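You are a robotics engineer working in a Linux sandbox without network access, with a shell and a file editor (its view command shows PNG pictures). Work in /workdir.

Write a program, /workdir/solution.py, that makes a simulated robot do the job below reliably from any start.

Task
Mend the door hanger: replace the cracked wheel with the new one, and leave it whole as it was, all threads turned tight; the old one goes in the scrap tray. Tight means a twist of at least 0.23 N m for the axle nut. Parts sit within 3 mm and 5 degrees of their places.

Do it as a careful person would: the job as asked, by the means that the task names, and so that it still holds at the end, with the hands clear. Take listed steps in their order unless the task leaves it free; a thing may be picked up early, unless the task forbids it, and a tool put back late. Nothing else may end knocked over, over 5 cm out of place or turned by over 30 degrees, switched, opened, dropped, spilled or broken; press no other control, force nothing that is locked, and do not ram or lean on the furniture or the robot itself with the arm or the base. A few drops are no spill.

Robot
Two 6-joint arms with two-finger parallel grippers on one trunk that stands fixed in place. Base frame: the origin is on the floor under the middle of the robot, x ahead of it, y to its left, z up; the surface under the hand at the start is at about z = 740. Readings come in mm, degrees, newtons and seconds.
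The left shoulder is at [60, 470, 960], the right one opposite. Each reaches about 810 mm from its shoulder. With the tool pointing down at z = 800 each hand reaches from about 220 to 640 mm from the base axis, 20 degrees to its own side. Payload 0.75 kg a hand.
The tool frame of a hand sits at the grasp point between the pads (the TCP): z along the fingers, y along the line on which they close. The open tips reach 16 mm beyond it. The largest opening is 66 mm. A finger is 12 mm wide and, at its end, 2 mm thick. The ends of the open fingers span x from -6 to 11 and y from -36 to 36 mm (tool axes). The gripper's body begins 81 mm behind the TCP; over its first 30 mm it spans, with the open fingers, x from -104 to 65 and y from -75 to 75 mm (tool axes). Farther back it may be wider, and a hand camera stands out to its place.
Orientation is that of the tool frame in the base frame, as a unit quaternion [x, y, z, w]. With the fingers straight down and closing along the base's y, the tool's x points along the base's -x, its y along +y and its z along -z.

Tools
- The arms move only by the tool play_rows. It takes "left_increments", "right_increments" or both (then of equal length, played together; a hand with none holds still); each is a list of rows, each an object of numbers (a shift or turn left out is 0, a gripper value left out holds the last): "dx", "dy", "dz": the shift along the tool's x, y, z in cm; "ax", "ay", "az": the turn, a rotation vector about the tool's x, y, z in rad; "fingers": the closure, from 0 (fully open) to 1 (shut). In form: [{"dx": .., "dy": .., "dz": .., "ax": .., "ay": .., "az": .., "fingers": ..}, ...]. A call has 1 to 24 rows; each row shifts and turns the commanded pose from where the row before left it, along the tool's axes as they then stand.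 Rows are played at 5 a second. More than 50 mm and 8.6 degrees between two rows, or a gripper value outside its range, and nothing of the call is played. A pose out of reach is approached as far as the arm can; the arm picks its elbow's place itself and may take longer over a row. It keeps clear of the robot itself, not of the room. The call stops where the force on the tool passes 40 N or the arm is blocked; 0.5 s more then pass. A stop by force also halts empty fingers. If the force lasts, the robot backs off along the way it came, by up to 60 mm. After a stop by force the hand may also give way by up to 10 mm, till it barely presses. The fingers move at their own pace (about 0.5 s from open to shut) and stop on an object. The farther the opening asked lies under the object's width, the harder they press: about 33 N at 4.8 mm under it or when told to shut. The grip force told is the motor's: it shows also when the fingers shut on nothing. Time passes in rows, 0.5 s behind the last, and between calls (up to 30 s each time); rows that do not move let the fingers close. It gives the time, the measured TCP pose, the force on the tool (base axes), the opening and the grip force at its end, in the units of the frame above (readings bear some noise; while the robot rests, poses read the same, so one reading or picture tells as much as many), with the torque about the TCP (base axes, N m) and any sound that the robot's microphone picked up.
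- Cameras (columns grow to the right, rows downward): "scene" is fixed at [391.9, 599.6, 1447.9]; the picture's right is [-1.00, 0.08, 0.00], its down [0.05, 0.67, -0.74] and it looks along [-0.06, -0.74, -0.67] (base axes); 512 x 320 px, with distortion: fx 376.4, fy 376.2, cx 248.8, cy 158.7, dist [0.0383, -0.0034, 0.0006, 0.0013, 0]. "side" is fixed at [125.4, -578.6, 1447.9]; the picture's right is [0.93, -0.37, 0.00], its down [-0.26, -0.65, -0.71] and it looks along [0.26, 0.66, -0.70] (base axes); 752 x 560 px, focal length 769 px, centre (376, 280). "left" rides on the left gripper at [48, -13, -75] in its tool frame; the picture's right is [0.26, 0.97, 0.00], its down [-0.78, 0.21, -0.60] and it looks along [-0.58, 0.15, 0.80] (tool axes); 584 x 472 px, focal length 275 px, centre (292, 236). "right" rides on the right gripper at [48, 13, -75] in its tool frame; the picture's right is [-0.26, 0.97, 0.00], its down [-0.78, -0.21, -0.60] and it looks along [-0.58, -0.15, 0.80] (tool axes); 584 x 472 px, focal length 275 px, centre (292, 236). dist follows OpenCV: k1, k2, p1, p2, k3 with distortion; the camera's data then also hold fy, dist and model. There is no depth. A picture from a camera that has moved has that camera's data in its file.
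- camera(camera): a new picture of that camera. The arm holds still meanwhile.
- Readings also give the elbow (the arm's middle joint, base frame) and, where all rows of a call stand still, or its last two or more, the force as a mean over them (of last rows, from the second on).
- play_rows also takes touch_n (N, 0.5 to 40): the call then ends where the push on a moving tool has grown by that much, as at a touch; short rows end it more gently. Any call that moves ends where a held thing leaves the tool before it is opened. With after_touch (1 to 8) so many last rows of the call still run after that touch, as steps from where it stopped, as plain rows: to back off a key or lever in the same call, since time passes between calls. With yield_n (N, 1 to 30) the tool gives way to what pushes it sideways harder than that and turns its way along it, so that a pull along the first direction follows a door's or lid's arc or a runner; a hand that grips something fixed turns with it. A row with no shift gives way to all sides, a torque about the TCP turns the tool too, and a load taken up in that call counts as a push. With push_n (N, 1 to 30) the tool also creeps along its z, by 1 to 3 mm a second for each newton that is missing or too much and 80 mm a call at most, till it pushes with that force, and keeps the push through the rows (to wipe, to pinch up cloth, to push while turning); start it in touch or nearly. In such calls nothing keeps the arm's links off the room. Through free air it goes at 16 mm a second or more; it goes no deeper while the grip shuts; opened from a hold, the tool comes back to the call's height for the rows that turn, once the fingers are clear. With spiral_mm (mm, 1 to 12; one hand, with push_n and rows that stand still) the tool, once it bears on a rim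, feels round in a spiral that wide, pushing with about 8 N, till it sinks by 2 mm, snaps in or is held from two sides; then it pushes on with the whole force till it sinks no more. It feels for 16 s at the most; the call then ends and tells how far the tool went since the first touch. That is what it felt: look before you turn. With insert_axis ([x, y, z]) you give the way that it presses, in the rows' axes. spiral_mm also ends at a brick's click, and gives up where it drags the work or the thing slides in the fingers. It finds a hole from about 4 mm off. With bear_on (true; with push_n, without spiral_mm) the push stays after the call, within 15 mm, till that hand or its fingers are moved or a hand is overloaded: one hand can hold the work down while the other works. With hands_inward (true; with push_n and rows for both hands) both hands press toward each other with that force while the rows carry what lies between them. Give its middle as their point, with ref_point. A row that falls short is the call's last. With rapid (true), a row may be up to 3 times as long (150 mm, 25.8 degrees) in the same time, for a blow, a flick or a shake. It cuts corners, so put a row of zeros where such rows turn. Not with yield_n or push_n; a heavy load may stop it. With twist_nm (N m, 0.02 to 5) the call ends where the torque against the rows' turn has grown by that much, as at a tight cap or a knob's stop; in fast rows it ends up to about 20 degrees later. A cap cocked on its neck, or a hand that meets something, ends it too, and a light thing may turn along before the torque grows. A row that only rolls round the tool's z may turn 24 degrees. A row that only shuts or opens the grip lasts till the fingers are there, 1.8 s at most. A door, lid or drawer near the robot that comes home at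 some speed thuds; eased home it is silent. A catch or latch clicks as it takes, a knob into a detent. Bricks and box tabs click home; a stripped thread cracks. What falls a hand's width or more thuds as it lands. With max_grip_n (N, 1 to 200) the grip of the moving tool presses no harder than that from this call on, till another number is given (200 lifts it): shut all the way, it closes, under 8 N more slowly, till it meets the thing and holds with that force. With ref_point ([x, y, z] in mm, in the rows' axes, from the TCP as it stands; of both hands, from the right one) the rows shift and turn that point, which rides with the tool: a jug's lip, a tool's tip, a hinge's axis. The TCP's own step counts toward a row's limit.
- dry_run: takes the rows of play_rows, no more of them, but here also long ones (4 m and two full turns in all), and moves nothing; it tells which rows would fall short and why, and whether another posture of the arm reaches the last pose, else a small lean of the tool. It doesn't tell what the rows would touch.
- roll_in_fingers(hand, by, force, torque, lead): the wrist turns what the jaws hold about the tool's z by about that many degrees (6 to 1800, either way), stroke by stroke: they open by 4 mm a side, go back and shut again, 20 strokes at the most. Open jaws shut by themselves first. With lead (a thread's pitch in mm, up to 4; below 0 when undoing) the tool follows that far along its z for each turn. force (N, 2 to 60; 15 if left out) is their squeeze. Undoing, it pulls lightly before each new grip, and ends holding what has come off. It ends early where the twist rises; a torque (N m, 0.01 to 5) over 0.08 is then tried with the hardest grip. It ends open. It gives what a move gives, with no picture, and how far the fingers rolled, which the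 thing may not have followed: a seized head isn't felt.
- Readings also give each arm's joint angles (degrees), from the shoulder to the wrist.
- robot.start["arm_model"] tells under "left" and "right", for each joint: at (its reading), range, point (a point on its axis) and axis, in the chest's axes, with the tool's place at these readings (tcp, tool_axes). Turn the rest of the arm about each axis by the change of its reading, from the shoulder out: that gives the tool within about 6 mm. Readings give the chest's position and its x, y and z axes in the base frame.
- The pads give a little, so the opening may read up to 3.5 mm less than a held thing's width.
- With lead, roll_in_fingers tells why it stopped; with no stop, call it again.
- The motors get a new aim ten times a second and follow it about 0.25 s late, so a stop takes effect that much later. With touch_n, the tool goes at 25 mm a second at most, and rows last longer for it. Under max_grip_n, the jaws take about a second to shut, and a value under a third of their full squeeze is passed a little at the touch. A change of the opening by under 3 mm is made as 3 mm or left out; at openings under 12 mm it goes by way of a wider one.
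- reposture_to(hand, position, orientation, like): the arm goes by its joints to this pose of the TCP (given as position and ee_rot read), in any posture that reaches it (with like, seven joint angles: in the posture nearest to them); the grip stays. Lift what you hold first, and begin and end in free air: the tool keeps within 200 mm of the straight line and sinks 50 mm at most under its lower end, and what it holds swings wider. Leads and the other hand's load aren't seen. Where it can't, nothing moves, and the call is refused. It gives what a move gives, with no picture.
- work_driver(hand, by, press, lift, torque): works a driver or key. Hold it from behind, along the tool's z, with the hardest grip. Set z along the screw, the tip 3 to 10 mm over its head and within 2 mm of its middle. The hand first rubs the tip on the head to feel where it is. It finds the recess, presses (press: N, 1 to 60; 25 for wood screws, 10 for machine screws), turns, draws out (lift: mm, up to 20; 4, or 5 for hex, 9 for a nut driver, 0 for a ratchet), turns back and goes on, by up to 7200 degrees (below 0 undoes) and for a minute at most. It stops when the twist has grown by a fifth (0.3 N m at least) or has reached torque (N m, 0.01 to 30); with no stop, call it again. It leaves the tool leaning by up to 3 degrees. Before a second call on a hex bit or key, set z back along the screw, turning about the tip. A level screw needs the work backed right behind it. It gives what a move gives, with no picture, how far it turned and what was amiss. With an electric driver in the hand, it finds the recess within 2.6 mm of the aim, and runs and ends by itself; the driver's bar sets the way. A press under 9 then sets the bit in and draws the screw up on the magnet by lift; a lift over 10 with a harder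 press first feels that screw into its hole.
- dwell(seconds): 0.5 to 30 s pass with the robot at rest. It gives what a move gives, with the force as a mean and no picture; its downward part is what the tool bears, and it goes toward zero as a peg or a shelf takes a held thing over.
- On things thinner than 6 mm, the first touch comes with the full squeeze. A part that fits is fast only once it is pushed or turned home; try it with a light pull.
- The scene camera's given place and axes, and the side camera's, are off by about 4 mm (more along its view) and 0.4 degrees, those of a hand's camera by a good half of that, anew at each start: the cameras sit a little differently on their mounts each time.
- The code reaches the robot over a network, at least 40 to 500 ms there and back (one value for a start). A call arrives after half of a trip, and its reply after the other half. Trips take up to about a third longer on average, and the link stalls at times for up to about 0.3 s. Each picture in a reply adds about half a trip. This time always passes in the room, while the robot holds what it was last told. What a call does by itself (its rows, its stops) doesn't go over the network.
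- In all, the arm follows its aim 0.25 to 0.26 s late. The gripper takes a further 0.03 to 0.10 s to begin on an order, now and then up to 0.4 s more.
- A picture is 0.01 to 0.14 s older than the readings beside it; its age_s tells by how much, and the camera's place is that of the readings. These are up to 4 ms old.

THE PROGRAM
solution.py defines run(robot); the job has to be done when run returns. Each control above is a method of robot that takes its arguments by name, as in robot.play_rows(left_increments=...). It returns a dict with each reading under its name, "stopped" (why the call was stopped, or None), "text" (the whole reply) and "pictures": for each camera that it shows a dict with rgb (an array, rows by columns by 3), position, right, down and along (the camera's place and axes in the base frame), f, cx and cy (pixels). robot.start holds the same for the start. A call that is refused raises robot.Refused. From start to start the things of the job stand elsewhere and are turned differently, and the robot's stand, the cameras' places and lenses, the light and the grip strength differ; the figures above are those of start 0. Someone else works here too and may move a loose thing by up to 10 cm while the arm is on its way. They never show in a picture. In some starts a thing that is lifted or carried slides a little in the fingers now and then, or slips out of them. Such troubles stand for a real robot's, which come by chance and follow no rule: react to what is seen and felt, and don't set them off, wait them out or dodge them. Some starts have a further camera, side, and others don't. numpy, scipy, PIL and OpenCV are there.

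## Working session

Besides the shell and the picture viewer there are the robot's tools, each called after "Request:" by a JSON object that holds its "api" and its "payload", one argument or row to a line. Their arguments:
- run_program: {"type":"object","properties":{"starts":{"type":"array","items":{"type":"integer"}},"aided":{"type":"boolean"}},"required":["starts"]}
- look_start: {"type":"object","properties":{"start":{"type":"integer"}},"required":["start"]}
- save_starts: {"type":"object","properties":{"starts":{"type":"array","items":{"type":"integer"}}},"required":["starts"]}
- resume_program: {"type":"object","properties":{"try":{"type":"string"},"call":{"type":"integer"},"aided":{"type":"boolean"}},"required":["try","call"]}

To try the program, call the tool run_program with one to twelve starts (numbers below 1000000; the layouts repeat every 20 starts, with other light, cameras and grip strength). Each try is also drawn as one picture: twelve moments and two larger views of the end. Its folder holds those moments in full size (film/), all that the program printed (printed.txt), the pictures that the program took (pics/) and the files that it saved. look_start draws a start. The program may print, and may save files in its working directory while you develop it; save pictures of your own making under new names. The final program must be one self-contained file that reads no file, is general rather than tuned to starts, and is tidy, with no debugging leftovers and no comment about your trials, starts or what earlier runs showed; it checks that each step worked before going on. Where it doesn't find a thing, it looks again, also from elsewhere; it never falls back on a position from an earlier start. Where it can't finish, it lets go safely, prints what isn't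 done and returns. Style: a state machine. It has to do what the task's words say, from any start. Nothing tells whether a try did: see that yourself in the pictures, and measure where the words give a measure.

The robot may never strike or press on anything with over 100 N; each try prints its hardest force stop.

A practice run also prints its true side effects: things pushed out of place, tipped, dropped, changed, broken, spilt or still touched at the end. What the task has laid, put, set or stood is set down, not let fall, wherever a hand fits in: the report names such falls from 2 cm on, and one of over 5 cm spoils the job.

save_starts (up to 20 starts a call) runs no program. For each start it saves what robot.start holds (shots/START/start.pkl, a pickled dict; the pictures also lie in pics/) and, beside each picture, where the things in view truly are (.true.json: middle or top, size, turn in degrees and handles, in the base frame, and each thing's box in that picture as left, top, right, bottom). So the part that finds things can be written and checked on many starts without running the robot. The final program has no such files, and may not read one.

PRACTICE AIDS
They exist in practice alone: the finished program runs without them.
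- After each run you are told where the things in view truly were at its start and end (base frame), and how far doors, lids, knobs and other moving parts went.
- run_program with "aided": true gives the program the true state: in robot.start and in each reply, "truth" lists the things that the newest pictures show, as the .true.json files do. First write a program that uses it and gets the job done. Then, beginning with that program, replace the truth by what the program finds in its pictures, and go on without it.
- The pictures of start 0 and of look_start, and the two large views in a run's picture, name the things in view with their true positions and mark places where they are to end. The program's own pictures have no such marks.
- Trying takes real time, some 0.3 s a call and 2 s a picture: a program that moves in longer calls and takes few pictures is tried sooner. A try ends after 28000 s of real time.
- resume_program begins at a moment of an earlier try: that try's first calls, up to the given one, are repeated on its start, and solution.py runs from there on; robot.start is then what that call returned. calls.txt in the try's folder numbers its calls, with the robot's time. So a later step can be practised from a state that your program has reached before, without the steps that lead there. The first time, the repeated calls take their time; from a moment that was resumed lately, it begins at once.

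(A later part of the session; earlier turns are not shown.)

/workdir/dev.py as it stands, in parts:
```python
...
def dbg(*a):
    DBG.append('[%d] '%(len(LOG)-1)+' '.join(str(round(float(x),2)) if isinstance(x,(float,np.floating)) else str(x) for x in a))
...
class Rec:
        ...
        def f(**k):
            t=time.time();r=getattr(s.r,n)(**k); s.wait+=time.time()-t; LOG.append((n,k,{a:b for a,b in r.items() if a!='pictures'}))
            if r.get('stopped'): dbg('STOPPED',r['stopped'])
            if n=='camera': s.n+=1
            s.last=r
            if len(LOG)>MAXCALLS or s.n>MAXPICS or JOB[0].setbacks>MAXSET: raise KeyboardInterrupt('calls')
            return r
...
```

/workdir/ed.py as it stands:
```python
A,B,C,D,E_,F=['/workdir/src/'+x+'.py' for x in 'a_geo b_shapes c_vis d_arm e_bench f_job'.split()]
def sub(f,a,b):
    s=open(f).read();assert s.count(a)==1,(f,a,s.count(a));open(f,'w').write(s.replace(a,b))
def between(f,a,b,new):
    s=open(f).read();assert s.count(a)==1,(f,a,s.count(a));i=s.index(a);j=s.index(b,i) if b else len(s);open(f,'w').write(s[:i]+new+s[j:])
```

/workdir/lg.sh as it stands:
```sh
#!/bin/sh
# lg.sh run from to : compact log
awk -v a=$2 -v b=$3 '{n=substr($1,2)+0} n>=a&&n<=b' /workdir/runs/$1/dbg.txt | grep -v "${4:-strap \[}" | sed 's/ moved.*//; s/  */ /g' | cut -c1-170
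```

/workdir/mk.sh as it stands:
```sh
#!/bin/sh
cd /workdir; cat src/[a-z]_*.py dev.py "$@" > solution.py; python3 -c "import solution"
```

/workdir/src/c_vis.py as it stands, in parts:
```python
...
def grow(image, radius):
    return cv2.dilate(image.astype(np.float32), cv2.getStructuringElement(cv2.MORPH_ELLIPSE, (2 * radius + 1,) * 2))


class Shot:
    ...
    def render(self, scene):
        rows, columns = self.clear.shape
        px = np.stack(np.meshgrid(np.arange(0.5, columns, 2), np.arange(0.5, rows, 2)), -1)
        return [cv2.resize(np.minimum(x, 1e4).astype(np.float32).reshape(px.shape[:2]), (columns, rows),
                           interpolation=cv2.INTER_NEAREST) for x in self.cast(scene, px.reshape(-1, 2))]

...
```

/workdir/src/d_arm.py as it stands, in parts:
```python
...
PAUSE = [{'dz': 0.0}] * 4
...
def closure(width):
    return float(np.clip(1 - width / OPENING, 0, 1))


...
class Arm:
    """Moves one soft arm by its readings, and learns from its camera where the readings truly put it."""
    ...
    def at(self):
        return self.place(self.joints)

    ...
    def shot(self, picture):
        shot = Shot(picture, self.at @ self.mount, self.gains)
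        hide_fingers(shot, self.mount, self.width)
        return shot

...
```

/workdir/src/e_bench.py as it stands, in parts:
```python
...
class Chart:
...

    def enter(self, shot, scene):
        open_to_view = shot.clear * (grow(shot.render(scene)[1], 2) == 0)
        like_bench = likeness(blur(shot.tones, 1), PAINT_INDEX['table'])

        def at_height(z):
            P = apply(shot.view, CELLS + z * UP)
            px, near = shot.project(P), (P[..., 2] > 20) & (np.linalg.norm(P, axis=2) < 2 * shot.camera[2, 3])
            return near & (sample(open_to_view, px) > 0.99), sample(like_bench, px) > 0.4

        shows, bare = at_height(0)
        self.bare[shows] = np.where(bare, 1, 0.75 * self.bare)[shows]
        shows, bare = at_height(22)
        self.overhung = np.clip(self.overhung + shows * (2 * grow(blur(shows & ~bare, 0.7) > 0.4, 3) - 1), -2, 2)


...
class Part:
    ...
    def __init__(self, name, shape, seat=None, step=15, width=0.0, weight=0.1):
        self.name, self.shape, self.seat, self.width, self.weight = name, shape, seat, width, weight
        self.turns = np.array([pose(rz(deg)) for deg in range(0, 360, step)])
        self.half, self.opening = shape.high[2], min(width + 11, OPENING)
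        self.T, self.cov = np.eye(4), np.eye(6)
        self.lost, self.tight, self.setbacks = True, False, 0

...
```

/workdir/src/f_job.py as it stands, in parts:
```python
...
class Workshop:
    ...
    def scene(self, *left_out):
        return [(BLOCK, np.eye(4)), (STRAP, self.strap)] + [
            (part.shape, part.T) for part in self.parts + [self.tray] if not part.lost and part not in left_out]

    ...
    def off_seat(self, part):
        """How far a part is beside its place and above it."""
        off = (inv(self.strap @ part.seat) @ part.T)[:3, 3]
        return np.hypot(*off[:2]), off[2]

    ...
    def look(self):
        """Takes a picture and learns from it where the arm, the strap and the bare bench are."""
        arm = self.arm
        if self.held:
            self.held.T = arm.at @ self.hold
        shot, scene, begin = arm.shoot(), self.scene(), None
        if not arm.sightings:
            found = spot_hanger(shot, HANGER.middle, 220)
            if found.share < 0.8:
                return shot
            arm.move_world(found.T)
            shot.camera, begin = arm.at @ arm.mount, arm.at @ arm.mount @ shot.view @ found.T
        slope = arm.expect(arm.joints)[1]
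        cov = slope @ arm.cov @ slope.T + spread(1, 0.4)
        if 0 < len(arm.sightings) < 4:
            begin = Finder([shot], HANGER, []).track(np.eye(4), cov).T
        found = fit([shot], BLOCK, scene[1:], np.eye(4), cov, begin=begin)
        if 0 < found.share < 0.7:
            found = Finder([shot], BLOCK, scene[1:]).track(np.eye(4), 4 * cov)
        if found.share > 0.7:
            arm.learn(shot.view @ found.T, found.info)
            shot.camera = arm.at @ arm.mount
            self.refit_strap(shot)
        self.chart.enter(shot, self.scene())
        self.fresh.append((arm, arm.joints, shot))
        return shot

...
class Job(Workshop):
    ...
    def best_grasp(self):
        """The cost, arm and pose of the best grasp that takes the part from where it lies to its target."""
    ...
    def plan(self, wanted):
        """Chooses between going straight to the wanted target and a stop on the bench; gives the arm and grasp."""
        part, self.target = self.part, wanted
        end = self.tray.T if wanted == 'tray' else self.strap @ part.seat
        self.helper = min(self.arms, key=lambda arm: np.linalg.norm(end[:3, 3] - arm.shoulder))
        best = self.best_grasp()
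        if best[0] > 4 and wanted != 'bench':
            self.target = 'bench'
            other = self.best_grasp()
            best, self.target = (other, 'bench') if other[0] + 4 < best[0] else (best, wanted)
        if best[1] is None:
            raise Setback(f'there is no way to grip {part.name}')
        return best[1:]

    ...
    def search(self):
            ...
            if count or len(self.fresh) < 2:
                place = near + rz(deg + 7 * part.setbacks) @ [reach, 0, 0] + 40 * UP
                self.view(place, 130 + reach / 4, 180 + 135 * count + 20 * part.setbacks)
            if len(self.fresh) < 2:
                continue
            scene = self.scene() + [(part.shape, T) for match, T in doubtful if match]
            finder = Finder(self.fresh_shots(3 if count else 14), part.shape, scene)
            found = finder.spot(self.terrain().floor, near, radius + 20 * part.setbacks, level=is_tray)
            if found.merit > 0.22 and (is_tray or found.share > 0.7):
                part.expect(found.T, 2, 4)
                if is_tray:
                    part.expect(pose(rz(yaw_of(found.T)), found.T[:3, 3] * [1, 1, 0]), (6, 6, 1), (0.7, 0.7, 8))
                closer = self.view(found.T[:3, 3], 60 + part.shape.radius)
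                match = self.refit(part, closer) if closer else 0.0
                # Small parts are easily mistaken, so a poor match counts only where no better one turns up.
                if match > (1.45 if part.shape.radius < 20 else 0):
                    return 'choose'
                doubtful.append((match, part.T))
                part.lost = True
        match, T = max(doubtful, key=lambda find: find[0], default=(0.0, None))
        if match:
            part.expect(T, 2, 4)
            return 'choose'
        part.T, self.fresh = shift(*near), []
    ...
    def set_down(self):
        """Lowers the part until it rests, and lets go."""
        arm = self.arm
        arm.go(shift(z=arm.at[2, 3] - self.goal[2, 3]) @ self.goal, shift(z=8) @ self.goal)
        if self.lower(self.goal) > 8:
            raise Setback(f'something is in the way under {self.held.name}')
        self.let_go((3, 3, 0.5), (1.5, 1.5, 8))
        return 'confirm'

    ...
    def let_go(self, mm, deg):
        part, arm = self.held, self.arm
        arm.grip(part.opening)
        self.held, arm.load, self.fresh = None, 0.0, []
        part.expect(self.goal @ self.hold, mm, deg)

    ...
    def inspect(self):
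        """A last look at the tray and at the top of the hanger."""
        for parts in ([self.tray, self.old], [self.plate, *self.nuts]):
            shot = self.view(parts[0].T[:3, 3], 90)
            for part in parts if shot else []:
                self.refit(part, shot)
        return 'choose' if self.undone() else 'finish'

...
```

```bash
cd /workdir; grep "==\|PRINT" runs/028_start13/dbg.txt | cut -c1-90 | awk '{printf "%s | ", $0} END{print ""}' | sed 's/== //g; s/the //g; s/ t=[0-9]*//g'
```

```text
[0] survey None None right | [28] search new wheel None left | [32] search scrap tray None right | [35] unscrew axle nut bench left | [103] carry axle nut bench left | [105] set_down axle nut bench left | [108] confirm axle nut bench left | [111] unscrew post's nut bench left | [190] carry post's nut bench right | [192] set_down post's nut bench right | [195] confirm post's nut bench right | [198] pick cheek plate bench right | [210] carry cheek plate bench left | [212] set_down cheek plate bench left | [215] confirm cheek plate bench left | [218] pick collar bench left | [225] carry collar bench left | [227] set_down collar bench left | [230] confirm collar bench left | [233] pick cracked wheel tray left | [240] carry cracked wheel tray left | [243] set_down cracked wheel tray left | [247] confirm cracked wheel tray left | [250] pick new wheel seat left | [259] carry new wheel bench right | [262] set_down new wheel bench right | [265] confirm new wheel bench right | [268] pick new wheel seat right | [281] carry new wheel seat left | [285] fit new wheel seat left | [293] confirm new wheel seat left | [296] pick collar seat left | [303] carry collar seat left | [306] fit collar seat left | [314] confirm collar seat left | [317] pick cheek plate seat left | [324]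 carry cheek plate seat left | [326] fit cheek plate seat left | [343] confirm cheek plate seat left | [346] pick axle nut seat left | [354] carry axle nut seat left | [356] fit axle nut seat left | [363] confirm axle nut seat left | [366] screw axle nut seat left | [434] confirm axle nut seat left | [437] pick post's nut seat left | [445] carry post's nut bench left | [447] set_down post's nut bench left | [451] confirm post's nut bench left | [454] pick post's nut seat left | [464] carry post's nut bench left | [467] set_down post's nut bench left | [470] confirm post's nut bench left | [473] pick post's nut seat left | [481] carry post's nut bench left | [486] set_down post's nut bench left | [490] confirm post's nut bench left | [493] pick post's nut seat left | [500] carry post's nut bench left | [503] set_down post's nut bench left | [506] confirm post's nut bench left | [509] pick post's nut seat left | [517] carry post's nut bench left | [520] set_down post's nut bench left | [523] confirm post's nut bench left | [526] pick post's nut seat left | [537] carry post's nut bench left | [540] set_down post's nut bench left | [543] confirm post's nut bench left | [546] pick post's nut seat left | [554] carry post's nut bench left | [556] set_down post's nut bench left | [559] confirm post's nut bench left | [562] pick post's nut seat left | [570] carry post's nut bench left | [573] set_down post's nut bench left | [576] confirm post's nut bench left | [579] pick post's nut seat left | [588] carry post's nut bench left | [591] set_down post's nut bench left | [594] confirm post's nut bench left | [597] pick post's nut seat left | [606] carry post's nut bench left | [612] set_down post's nut bench left | [615] confirm post's nut bench left | [618] pick post's nut seat left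 | [628] carry post's nut bench left | [630] set_down post's nut bench left | [634] confirm post's nut bench left | [637] pick post's nut seat left | [647] carry post's nut bench left | [655] set_down post's nut bench left | [659] confirm post's nut bench left | [662] pick post's nut seat left | [669] carry post's nut bench left | [671] set_down post's nut bench left | [674] confirm post's nut bench left | [677] pick post's nut seat left | [686] carry post's nut bench left | [691] set_down post's nut bench left | [695] confirm post's nut bench left | [698] pick post's nut seat left | [705] carry post's nut bench left | [708] set_down post's nut bench left | [711] confirm post's nut bench left | [714] pick post's nut seat left | [727] carry post's nut bench left | [730] set_down post's nut bench left | [733] confirm post's nut bench left | [736] pick post's nut seat left | [744] carry post's nut bench left | [749] set_down post's nut bench left | [752] confirm post's nut bench left | [755] pick post's nut seat left | [762] carry post's nut bench left | [765] set_down post's nut bench left | [768] confirm post's nut bench left | [771] pick post's nut seat left | [779] carry post's nut bench left | [782] set_down post's nut bench left | [785] confirm post's nut bench left | [788] pick post's nut seat left | [796] carry post's nut bench left | [798] set_down post's nut bench left | [801] confirm post's nut bench left | [804] pick post's nut seat left | [815] carry post's nut bench left | [828] PRINT Setback in carry: there is no place for post's nut | [828] recover post's nut bench left | [829] carry post's nut bench left | [834] set_down post's nut bench left | [838] confirm post's nut bench left | [841] pick post's nut seat left | [852] carry post's nut bench left | [855]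 set_down post's nut bench left | [859] confirm post's nut bench left | [862] pick post's nut seat left | [871] carry post's nut bench left | [873] set_down post's nut bench left | [877] confirm post's nut bench left | [880] pick post's nut seat left | [889] carry post's nut bench left | [894] set_down post's nut bench left | [898] confirm post's nut bench left | [902] pick post's nut seat left | [910] carry post's nut bench left | [915] set_down post's nut bench left | [919] confirm post's nut bench left | [922] pick post's nut seat left | [931] carry post's nut bench left | [936] set_down post's nut bench left | [940] confirm post's nut bench left | [944] pick post's nut seat left | [951] carry post's nut bench left | [956] set_down post's nut bench left | [960] confirm post's nut bench left | [963] pick post's nut seat left | [973] carry post's nut bench left | [976] set_down post's nut bench left | [980] confirm post's nut bench left | [983] pick post's nut seat left | [992] carry post's nut bench left | [995] PRINT ^^^^ | [995] PRINT calls 996 pics 151 real 1277 wait 1109 undone 2 | 
```

```bash
cd /workdir && ./lg.sh 028_start13 437 472 "strap \[\|learn\| go \|settled"; ./lg.sh 028_start13 111 120 "strap \[\|learn\| go "
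```

```text
[437] track axle nut pic [49] share 0.92 merit 0.77 [-0.82 1.11 87.12] tilt 0.47 yaw -76.26 ERR [0.18 1.11 1.12] 0
[437] == pick the post's nut seat left t=672
[437] grasp seat 4.79 ('left', array([-81.71, -71.91, 18.95]), -61, 25) 0.4s
[437] grasp bench 0.72 ('left', array([-79.39, -76.03, 17.77]), -61, 8) 0.3s
[438] fly left [-79.39 -76.03 62.77] yaw -60.56 lean 7.84 slack 38.48 at [-82.48 -74.58 71.37]
[439] track axle nut pic [50] share 0.89 merit 1.11 [-80.56 -74.46 3.96] tilt 0.42 yaw 179.53 ERR [ 0.44 0.54 -0.04] 0
[439] grasp seat 4.82 ('left', array([-82.14, -71.47, 18.94]), -60, 25) 0.4s
[439] grasp bench 0.7 ('left', array([-79.81, -75.6 , 17.79]), -60, 8) 0.3s
[444] grip 0 16.2 32.9
[445] == carry the post's nut bench left t=682
[446] fly left [-82.97 -73.76 37.65] yaw -60.06 lean 8.03 slack 44.19 at [-82.26 -73.84 41.78]
[447] track axle nut pic [51] share 0.94 merit 0.43 [-83.39 -71.88 28.7 ] tilt 0.4 yaw 179.85 ERR [-0.39 0.12 0.7 ] 0
[447] == set_down the post's nut bench left t=684
[451] grip 27.3 27.0 0.0
[451] == confirm the post's nut bench left t=688
[453] fly left [-86.15 -75.27 62.96] yaw -59.67 lean 8.88 slack 46.53 at [-86.03 -74.49 63.5 ]
[454] track axle nut pic [52] share 0.93 merit 1.09 [-86.64 -73.67 4.11] tilt 0.09 yaw -179.32 ERR [0.36 0.33 0.11] 0
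[454] == pick the post's nut seat left t=690
[454] grasp seat 4.8 ('left', array([-88.32, -70.79, 19.1 ]), -59, 25) 0.4s
[454] grasp bench 0.69 ('left', array([-85.91, -74.87, 17.94]), -59, 8) 0.3s
[455] fly left [-85.91 -74.87 62.94] yaw -59.32 lean 7.96 slack 43.6 at [-86.61 -74.47 61.5 ]
[456] track axle nut pic [53] share 0.93 merit 1.1 [-86.82 -74.04 4.17] tilt 0.27 yaw -179.5 ERR [ 0.18 -0.04 0.17] 0
[456] grasp seat 4.82 ('left', array([-88.5 , -71.09, 19.15]), -60, 25) 0.4s
[456] grasp bench 0.71 ('left', array([-86.1 , -75.18, 18. ]), -60, 8) 0.3s
[463] grip 0 16.2 33.2
[464] == carry the post's nut bench left t=700
[466] fly left [-77.56 -22.81 37.63] yaw -59.8 lean 7.99 slack 82.29 at [-79.11 -22.86 44.16]
[467] track axle nut pic [54] share 0.9 merit 0.44 [-79.65 -21.94 30.92] tilt 0.24 yaw 179.99 ERR [ 0.35 0.06 -0.08] 0
[467] == set_down the post's nut bench left t=704
[470] grip 27.3 27.0 0.1
[470] == confirm the post's nut bench left t=708
[472] fly left [-74.52 -20.17 62.62] yaw -59.88 lean 8.5 slack 83.17 at [-75.56 -20.05 90.92]
[111] track axle nut pic [18] share 0.82 merit 1.09 [-81.29 -20.58 4.05] tilt 0.33 yaw 59.74 ERR [-0.29 -0.58 0.05] 0
[111] == unscrew the post's nut bench left t=241
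[113] fly left [-169.99 323.16 310.07] yaw 0.19 lean 0.0 slack 217.97 at [-170.94 325.46 308.32]
[115] fly right [ -1.23 -65.01 143.57] yaw -0.24 lean 4.0 slack 1.33 at [ -0.87 -65.96 144.63]
[116] track axle nut pic [19] share 0.97 merit 0.69 [ -0.72 -63.78 86.07] tilt 0.5 yaw 0.23 ERR [0.28 0.22 0.07] 0
[117] settled 0 [-0.35 -1.43 -2.75 -0.44 -0.06 -0.08]
[119] grip 34.0 34.0 0.0
[120] settled 1 [ 0.17 0.38 0.66 0.3 -0.28 0.01]
```

```bash
cd /workdir && ./lg.sh 028_start13 815 835 "strap \[\|learn\| go \|settled\|track"; python3 - <<'E'
import cv2,numpy as np
ims=[cv2.imread(f'/workdir/runs/028_start{s}/map.png')[80:440,120:400] for s in (13,14,9,2,12)]
cv2.imwrite('/workdir/v/m.png',cv2.resize(np.hstack(ims),None,fx=1.2,fy=1.2))
E
```

```text
[815] == carry the post's nut bench left t=1071
[817] fly left [-95.62 -64.01 36.56] yaw -179.97 lean 0.06 slack 31.2 at [-94.48 -62.91 44.89]
[819] fly left [-83.23 -44.05 36.06] yaw 179.9 lean 0.35 slack 39.88 at [-85. -44.44 38.51]
[822] fly left [-95.2 -64.05 36.13] yaw 179.68 lean 0.36 slack 30.04 at [-94.29 -65.54 44.63]
[824] fly left [-83.21 -44.04 36.06] yaw 179.84 lean 0.34 slack 39.79 at [-84.68 -44.28 40.87]
[827] fly left [-95.28 -64.08 36.03] yaw 179.67 lean 0.53 slack 29.75 at [-93.23 -64.8 44.56]
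[828] PRINT Setback in carry: there is no place for the post's nut
[828] == recover the post's nut bench left t=1086
[829] == carry the post's nut bench left t=1087
[830] fly left [-83.19 -46.03 36.18] yaw 179.66 lean 0.4 slack 38.17 at [-85.31 -45.33 40.34]
[833] fly left [-213.26 -10.07 36.04] yaw 179.68 lean 0.47 slack 134.36 at [-212.15 -8.03 49.42]
[834] == set_down the post's nut bench left t=1094
```

View /workdir/v/m.png

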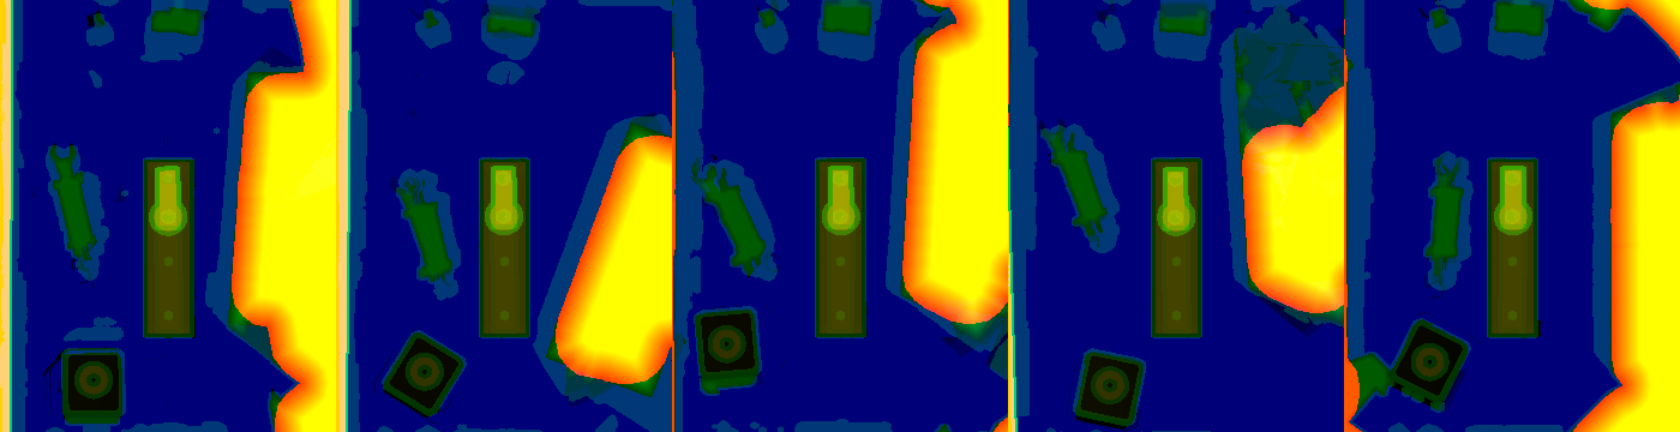

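```bash
cd /workdir && grep -n "PRINT" runs/028_start14/dbg.txt runs/028_start8/dbg.txt | cut -c1-100; cat > st.sh <<'E'
#!/bin/sh
grep "==\|PRINT" /workdir/runs/$1/dbg.txt | cut -c1-90 | awk '{printf "%s | ", $0} END{print ""}' | sed 's/== //g; s/the //g; s/ t=[0-9]*//g; s/ left / L /g; s/ right / R /g; s/cheek //g; s/ wheel//g'
E
chmod +x st.sh; ./st.sh 028_start14
```

```text
runs/028_start14/dbg.txt:220:[184] PRINT Setback in carry: stopped in row 10 (right hand): the held 
runs/028_start14/dbg.txt:267:[213] PRINT Setback in pick: stopped in row 6 (right hand): the held th
runs/028_start14/dbg.txt:757:[590] PRINT The hanger is mended.
runs/028_start14/dbg.txt:758:[590] PRINT calls 591 pics 87 real 943 wait 798 undone 0
runs/028_start8/dbg.txt:361:[291] PRINT Setback in pick: the fingers did not close on the cheek plat
runs/028_start8/dbg.txt:622:[513] PRINT The hanger is mended.
runs/028_start8/dbg.txt:623:[513] PRINT calls 514 pics 58 real 765 wait 673 undone 0
[0] survey None None R | [27] search new None R | [29] search scrap tray None R | [32] unscrew axle nut bench L | [98] carry axle nut bench R | [102] set_down axle nut bench R | [106] confirm axle nut bench R | [109] unscrew post's nut bench R | [165] carry post's nut bench R | [169] set_down post's nut bench R | [172] confirm post's nut bench R | [175] pick plate bench R | [182] carry plate bench R | [184] PRINT Setback in carry: stopped in row 10 (right hand): held thing L tool | [184] recover plate bench R | [184] search plate bench R | [205] pick collar bench R | [213] PRINT Setback in pick: stopped in row 6 (right hand): held thing L tool;  | [213] recover collar bench R | [213] search collar bench R | [276] pick collar bench R | [285] carry collar bench R | [288] set_down collar bench R | [291] confirm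 collar bench R | [294] pick cracked tray R | [307] carry cracked tray L | [310] set_down cracked tray L | [313] confirm cracked tray L | [316] pick plate bench L | [326] carry plate bench R | [330] set_down plate bench R | [333] confirm plate bench R | [336] pick new seat R | [344] carry new seat R | [351] fit new seat R | [356] confirm new seat R | [359] pick collar seat R | [366] carry collar seat R | [372] fit collar seat R | [383] confirm collar seat R | [386] pick plate seat R | [396] carry plate seat R | [398] fit plate seat R | [410] confirm plate seat R | [413] pick axle nut seat R | [421] carry axle nut seat R | [423] fit axle nut seat R | [433] confirm axle nut seat R | [436] screw axle nut seat R | [500] confirm axle nut seat R | [503] pick post's nut seat R | [512] carry post's nut seat R | [516] fit post's nut seat R | [521] confirm post's nut seat R | [524] screw post's nut seat R | [579] confirm post's nut seat R | [582] inspect None seat R | [588] finish None seat L | [590] PRINT The hanger is mended. | [590] PRINT calls 591 pics 87 real 943 wait 798 undone 0 | 
```

```bash
cd /workdir && ./lg.sh 028_start14 175 290 "strap \[\|learn\|settled\|grasp\| fly " | cut -c1-150; ./lg.sh 028_start8 280 302 "strap \[\|learn"
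```

```text
[175] track axle nut pic [21] share 0.91 merit 1.11 [ -81.84 -109.65 4.06] tilt 0.11 yaw -119.84 ERR [0.16 0.35 0.06] 0
[175] == pick the cheek plate bench right t=324
[177] track cheek plate pic [22] share 0.93 merit 0.58 [ 0.71 -31.2 78.78] tilt 0.49 yaw -0.34 ERR [-0.29 0.8 0.88] 0
[178] go [ 0.8 -34.55 136.68] miss [ 0.08 -0.56 -0.24 -0.11 0.1 -0.08] F [-16.56 -15.43 -1.64] w 47.0
[179] go [ 0.89 -34.55 104.07] miss [ 1.13 0.42 1.32 0.38 -0.52 -0. ] F [-1.78 -1.36 3.17] w 47.0
[180] go [ 0.8 -34.55 92.47] miss [-0.34 -0.45 -0.24 -0.08 0.05 0.02] F [3.17 3.59 4.41] w 47.0
[181] grip 0 35.5 31.8
[182] go [ 1.15 -34.07 118. ] miss [-1.71 -1.55 -8.3 -0.55 0.83 -0.21] F [-0.93 -0.7 -9.12] w 35.5
[182] == carry the cheek plate bench right t=333
[183] STOPPED stopped in row 10 (right hand): the held thing left the tool; the commanded pose is now the measured one
[184] PRINT Setback in carry: stopped in row 10 (right hand): the held thing left the tool; the commanded pose is now the measured one
[184] == recover the cheek plate bench right t=335
[184] == search the cheek plate bench right t=335
[190] spot cheek plate pic [23, 24] share 0.58 merit 0.72 [-110.22 -69.14 11.88] tilt 29.5 yaw -24.15 ERR [ 0.82 -0.16 0.97] 156
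[192] spot cheek plate pic [23, 24, 25] share 0.62 merit 1.23 [-110.67 -69.42 11. ] tilt 26.16 yaw -24.2 ERR [ 0.37 -0.44 0.09] 156
[195] spot cheek plate pic [24, 25, 26] share 0.68 merit 1.27 [-110.88 -69.46 11.12] tilt 23.3 yaw -24.23 ERR [ 0.15 -0.47 0.21] 156
[198] spot cheek plate pic [25, 26, 27] share 0.67 merit 1.0 [-110.23 -69.24 10.95] tilt 20.05 yaw -24.16 ERR [ 0.8 -0.25 0.04] 156
[200] spot cheek plate pic [26, 27, 28] share 0.7 merit 0.5 [-109.55 -69.24 13.99] tilt 20.21 yaw 154.67 ERR [ 1.47 -0.26 3.08] 156
[203] spot cheek plate pic [27, 28, 29] share 0.86 merit 0.49 [-111.03 -69.88 9.22] tilt 22.47 yaw 155.93 ERR [ 0. -0.89 -1.69] 156
[205] track cheek plate pic [30] share 0.93 merit 1.02 [-110.8 -68.94 10.11] tilt 22.49 yaw 155.73 ERR [ 0.24 0.04 -0.8 ] 156
[205] == pick the collar bench right t=382
[207] track brass collar pic [31] share 0.9 merit 0.77 [ 1.19 0.45 68.84] tilt 0.27 yaw 0.54 ERR [ 0.19 -0.55 -0.16] 0
[208] go [ -1.31 -4.01 125.94] miss [-0.02 0.18 0.4 0.03 -0.1 0.27] F [16.32 16.43 -0.9 ] w 35.5
[209] go [-1.3 -4.01 93.57] miss [-0.61 -0.26 -1.47 -0.14 0.24 -0.24] F [3.22 3.05 4.39] w 35.5
[210] go [-1.31 -4.01 81.97] miss [-0.02 0.05 0.22 -0.06 -0.1 0.08] F [2.79 2.52 4.08] w 35.5
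[211] grip 0 24.1 31.8
[212] STOPPED stopped in row 6 (right hand): the held thing left the tool; the commanded pose is now the measured one
[213] PRINT Setback in pick: stopped in row 6 (right hand): the held thing left the tool; the commanded pose is now the measured one
[213] == recover the collar bench right t=392
[213] == search the collar bench right t=392
[220] spot brass collar pic [32, 33] share 0.75 merit 0.43 [ 0.55 -0.66 70.97] tilt 8.4 yaw -7.11 ERR [-0.45 -0.66 1.97] 0
[222] track brass collar pic [34] share 0.66 merit 0.49 [ 1.56 -0.27 70.88] tilt 9.01 yaw -7.01 ERR [ 0.56 -0.27 1.88] 0
[224] spot brass collar pic [33, 34, 35] share 1.0 merit -0.05 [42.46 -4.45 10.49] tilt 70.96 yaw -23.24 ERR [ 41.46 -4.45 -58.51] 0
[227] spot brass collar pic [34, 35, 36] share 0.72 merit 0.23 [ 1.42 -0.21 71.05] tilt 10.97 yaw 119.26 ERR [ 0.42 -0.21 2.05] 0
[229] track brass collar pic [37] share 0.72 merit 0.72 [ 1.35 -0.19 70.3 ] tilt 10.22 yaw 118.71 ERR [ 0.35 -0.19 1.3 ] 0
[232] spot brass collar pic [36, 37, 38] share 0.0 merit -0.0 [ 27.11 -176.45 11.01] tilt 83.22 yaw -23.72
[234] spot brass collar pic [37, 38, 39] share 0.0 merit 0.0 [-152.15 2.9 10.4 ] tilt 49.96 yaw 168.94 ERR [-153.15 2.9 -58.6 ] 0
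[237] spot brass collar pic [38, 39, 40] share 0.0 merit -0.0 [ 373.76 -210.62 9.04] tilt 39.95 yaw -168.18 ERR [ 372.76 -210.62 -59.96] 0
[239] spot brass collar pic [39, 40, 41] share 0.44 merit -0.2 [-18.39 26.38 69.19] tilt 63.3 yaw 11.13 ERR [-19.39 26.38 0.19] 0
[242] spot brass collar pic [40, 41, 42] share 0.0 merit -0.0 [-227.8 -158.51 10.47] tilt 53.97 yaw 163.74
[245] spot brass collar pic [41, 42, 43] share 1.0 merit 0.01 [ 27.98 -16.5 47.76] tilt 68.5 yaw -37.88 ERR [ 26.98 -16.5 -21.24] 0
[247] spot brass collar pic [42, 43, 44] share 0.78 merit 0.03 [-140.17 10.81 16.84] tilt 82.23 yaw 124.95 ERR [-141.17 10.81 -52.16] 0
[250] spot brass collar pic [43, 44, 45] share 0.57 merit -0.27 [ 26.52 -17.51 64.49] tilt 61.91 yaw -179.4 ERR [ 25.52 -17.51 -4.51] 0
[252] spot brass collar pic [44, 45, 46] share 0.86 merit -0.61 [-26.25 13.8 40.25] tilt 87.26 yaw 7.95
[257] spot brass collar pic [45, 46, 47] share 0.78 merit -0.0 [ 26.57 -19.02 66.19] tilt 62.72 yaw 126.79
[260] spot brass collar pic [46, 47, 48] share 0.62 merit -0.59 [11.98 33.57 65.54] tilt 44.49 yaw 74.67 ERR [10.98 33.57 -3.46] 0
[263] spot brass collar pic [47, 48, 49] share 0.34 merit 0.02 [-100.74 95.42 20.39] tilt 71.33 yaw -21.91
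[266] spot brass collar pic [48, 49, 50] share 0.59 merit 0.31 [-202.41 387.94 10.17] tilt 55.3 yaw -120.72
[270] spot brass collar pic [49, 50, 51] share 0.0 merit 0.0 [284.9 441.23 12.16] tilt 20.49 yaw -52.43
[273] spot brass collar pic [50, 51, 52] share 0.67 merit -0.0 [ 7.87 -40.53 70.99] tilt 39.44 yaw 120.45 ERR [ 6.87 -40.53 1.99] 0
[276] spot brass collar pic [51, 52, 53] share 0.38 merit -0.02 [ 58.23 -643.07 21.25] tilt 85.82 yaw -8.24
[276] == pick the collar bench right t=517
[278] track brass collar pic [54] share 0.82 merit 0.61 [ 1.25 -0.57 68.46] tilt 9.22 yaw 117.98 ERR [ 0.25 -0.57 -0.54] 0
[279] go [ 3.31 -2.77 129.28] miss [ 0.41 -0.95 0.29 0.1 -0.06 -0.01] F [-18.06 -18.6 -2.4 ] w 35.5
[280] go [ 3.32 -2.76 93.82] miss [ 1.13 0.82 7.61 0.25 -0.32 -0.16] F [10.41 11.59 1.75] w 35.5
[281] go [ 3.31 -2.77 82.22] miss [-0.17 0.85 0.74 0.33 -0.01 0.1 ] F [-13.75 -14.45 4.11] w 35.5
[284] grip 0 24.1 31.9
[285] go [ 2.89 -2.86 119.01] miss [-0.08 0.05 -0.21 -0.08 0.07 0.13] F [-2.22 -2.35 -3.93] w 24.1
[285] == carry the collar bench right t=529
[286] go [ 2.97 -2.91 124.82] miss [ 0.05 -0.4 -4.25 -0.18 0.06 0.02] F [-13.72 -14.57 -2.51] w 24.1
[288] track brass collar pic [55] share 0.96 merit 0.65 [ -54.57 -158.75 29.89] tilt 7.82 yaw 120.4 ERR [ 0.43 -0.75 -1.11] 9
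[288] == set_down the collar bench right t=534
[289] go [ -50.61 -165.06 26.03] miss [-0.53 1.24 0.92 -0.25 -0.24 0.15] F [2.77 1.93 4.05] w 24.1
[290] go [ -50.61 -165.06 16.03] miss [ 0.89 1.24 -1.37 0.55 -0.2 0.31] F [-9.05 -7.73 8.34] w 24.1
[280] fly right [ -0.26 -0.62 125.56] yaw -164.01 lean 0.78 slack 5.03 at [ -0.54 -0.84 122.37]
[281] track brass collar pic [37] share 0.79 merit 0.63 [ 1.91 -0.2 68.62] tilt 0.69 yaw -29.24 ERR [ 0.91 -0.2 -0.38] 0
[281] == pick the cheek plate seat right t=457
[281] grasp seat 0.69 ('right', array([-159.53, -217.61, 18.17]), -89, 2) 0.2s
[283] fly right [-159.53 -217.61 63.17] yaw -88.9 lean 1.98 slack 263.93 at [-161.28 -216.99 63.68]
[284] track cheek plate pic [38] share 0.93 merit 1.02 [-159.34 -214.53 4.93] tilt 1.5 yaw 0.74 ERR [-0.34 0.47 1.03] 0
[284] grasp seat 0.53 ('right', array([-159.13, -217.51, 18.7 ]), -89, 1) 0.2s
[285] go [-159.13 -217.51 63.68] miss [-0.71 -0.4 0.48 -0.2 0.33 0.32] F [-6.61 -2.97 2.83] w 46.9
[286] go [-158.98 -217.51 30.3 ] miss [ 0.96 1.04 1.68 0.34 -0.36 -0.05] F [1.41 0.86 4.91] w 46.9
[287] go [-159.13 -217.51 18.7 ] miss [ 1.28 0.6 0.97 0.05 -0.48 -0.01] F [-2.4 -0.86 7.22] w 46.5
[290] settled 3 [-0.46 -0.23 0.56 -0.13 0.07 0.07]
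[291] grip 0 0.0 23.6
[291] PRINT Setback in pick: the fingers did not close on the cheek plate
[291] == recover the cheek plate seat right t=466
[291] == pick the cheek plate seat right t=466
[291] grasp seat 0.53 ('right', array([-159.13, -217.51, 18.7 ]), -89, 1) 0.2s
[292] go [-159.15 -217.31 41.67] miss [-1.31 -0.18 -1.87 -0.08 0.32 0.06] F [-0.75 -0.59 -8.43] w 0.0
[293] fly right [-159.13 -217.51 63.7 ] yaw -89.28 lean 1.5 slack 263.26 at [-158.7 -216.41 66.53]
[294] track cheek plate pic [39] share 0.0 merit -0.62 [-159.34 -214.53 4.93] tilt 1.5 yaw 0.74 ERR [ 53.66 -62.53 1.03] 0
[294] track cheek plate pic [39] share 0.0 merit -0.62 [-159.34 -214.53 4.93] tilt 1.5 yaw 0.74 ERR [ 53.66 -62.53 1.03] 0
[294] == search the cheek plate seat right t=469
[295] fly right [-159.34 -214.53 170. ] yaw -140.0 lean 0.0 slack 238.31 at [-160.26 -215.18 170.79]
[296] spot cheek plate pic [39, 40] share 1.0 merit 0.81 [-212.99 -151.67 6.43] tilt 0.56 yaw 177.08 ERR [0.01 0.33 2.53] 0
[297] fly right [-212.99 -151.67 119.31] yaw -120.0 lean 0.0 slack 261.84 at [-213.61 -152.46 118.5 ]
[298] track cheek plate pic [41] share 0.98 merit 1.02 [-213.01 -151.08 6.86] tilt 1.11 yaw 177.12 ERR [-0.01 0.92 2.96] 0
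[298] == pick the cheek plate seat right t=477
[298] grasp seat 0.86 ('right', array([-213.3 , -152.59, 20.87]), -93, 7) 0.3s
[299] fly right [-213.3 -152.59 65.87] yaw -92.89 lean 7.38 slack 257.22 at [-212.75 -150.85 66.27]
[300] track cheek plate pic [42] share 0.93 merit 1.02 [-213.14 -151.32 6.59] tilt 0.91 yaw 177.06 ERR [-0.14 0.68 2.69] 0
[300] grasp seat 0.85 ('right', array([-213.17, -152.9 , 20.59]), -93, 7) 0.3s
[301] go [-213.17 -152.9 66.27] miss [-0.47 -0.65 -0.71 0.04 0.09 -0.4 ] F [-6.02 -5.33 1.39] w 46.5
[302] go [-213.12 -152.9 32.19] miss [ 1.43 2.23 2.33 0.55 -0.47 -0.02] F [0.49 1.74 5.16] w 46.5
```

```bash
cd /workdir && python3 - <<'E'
from ed import *
sub(E_,"self.lost, self.tight, self.setbacks = True, False, 0","self.lost, self.tight, self.setbacks, self.stops = True, False, 0, 0")
sub(F,'''        best = self.best_grasp()
        if best[0] > 4 and wanted != 'bench':''','''        best, detour = self.best_grasp(), 4 + 2 * part.stops
        if best[0] > detour and wanted != 'bench':''')
sub(F,"if other[0] + 4 < best[0]","if other[0] + detour < best[0]")
sub(F,'''        self.let_go((3, 3, 0.5), (1.5, 1.5, 8))
''','''        self.held.stops += 1
        self.let_go((3, 3, 0.5), (1.5, 1.5, 8))
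''')
sub(E_,'''    def enter(self, shot, scene):
        open_to_view = shot.clear * (grow(shot.render(scene)[1], 2) == 0)''','''    def enter(self, shot, scene, margin):
        """Takes in a picture, but for the known scene and a margin of so many pixels round it."""
        open_to_view = shot.clear * (grow(shot.render(scene)[1], margin) == 0)''')
sub(F,"self.chart.enter(shot, self.scene())","self.chart.enter(shot, self.scene(), 14 if self.held else 2)")
sub(F,"if found.merit > 0.22 and (is_tray or found.share > 0.7):","if found.merit > 0.22 and (is_tray or found.share + found.merit > 0.95):")
sub(F,"if match > (1.45 if part.shape.radius < 20 else 0):","if match > (1.45 if part.shape.radius < 20 and self.off_seat(part)[0] > 4 else 0):")
E
cat > x2.py <<'E'
MAXCALLS=1700;MAXPICS=230;MAXSET=16
DROPS=[0];RND=[]
_send=Arm.send
def send(s,rows,**o):
    j=JOB[0]
    if not RND: RND.append(np.random.default_rng(int(abs(s.robot.start['left_position'][0]*1000+s.robot.start['right_position'][1]*77))))
    import inspect
    st=[f.function for f in inspect.stack(0)]
    if j.held and DROPS[0]<4 and len(rows)>5 and ('carry' in st or 'pick' in st) and RND[0].random()<(0.12 if j.held in j.nuts else 0.22):
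        k=RND[0].integers(2,len(rows)-2);DROPS[0]+=1
        _send(s,rows[:k]+[{'fingers':closure(s.width+8)}],**o);_send(s,[{'fingers':1.0}]+PAUSE)
        return 'TEST: let go of '+j.held.name+' at '+str(s.at[:3,3].round())
    return _send(s,rows,**o)
Arm.send=send
E
./mk.sh x2.py
```

```text
(no output)
```

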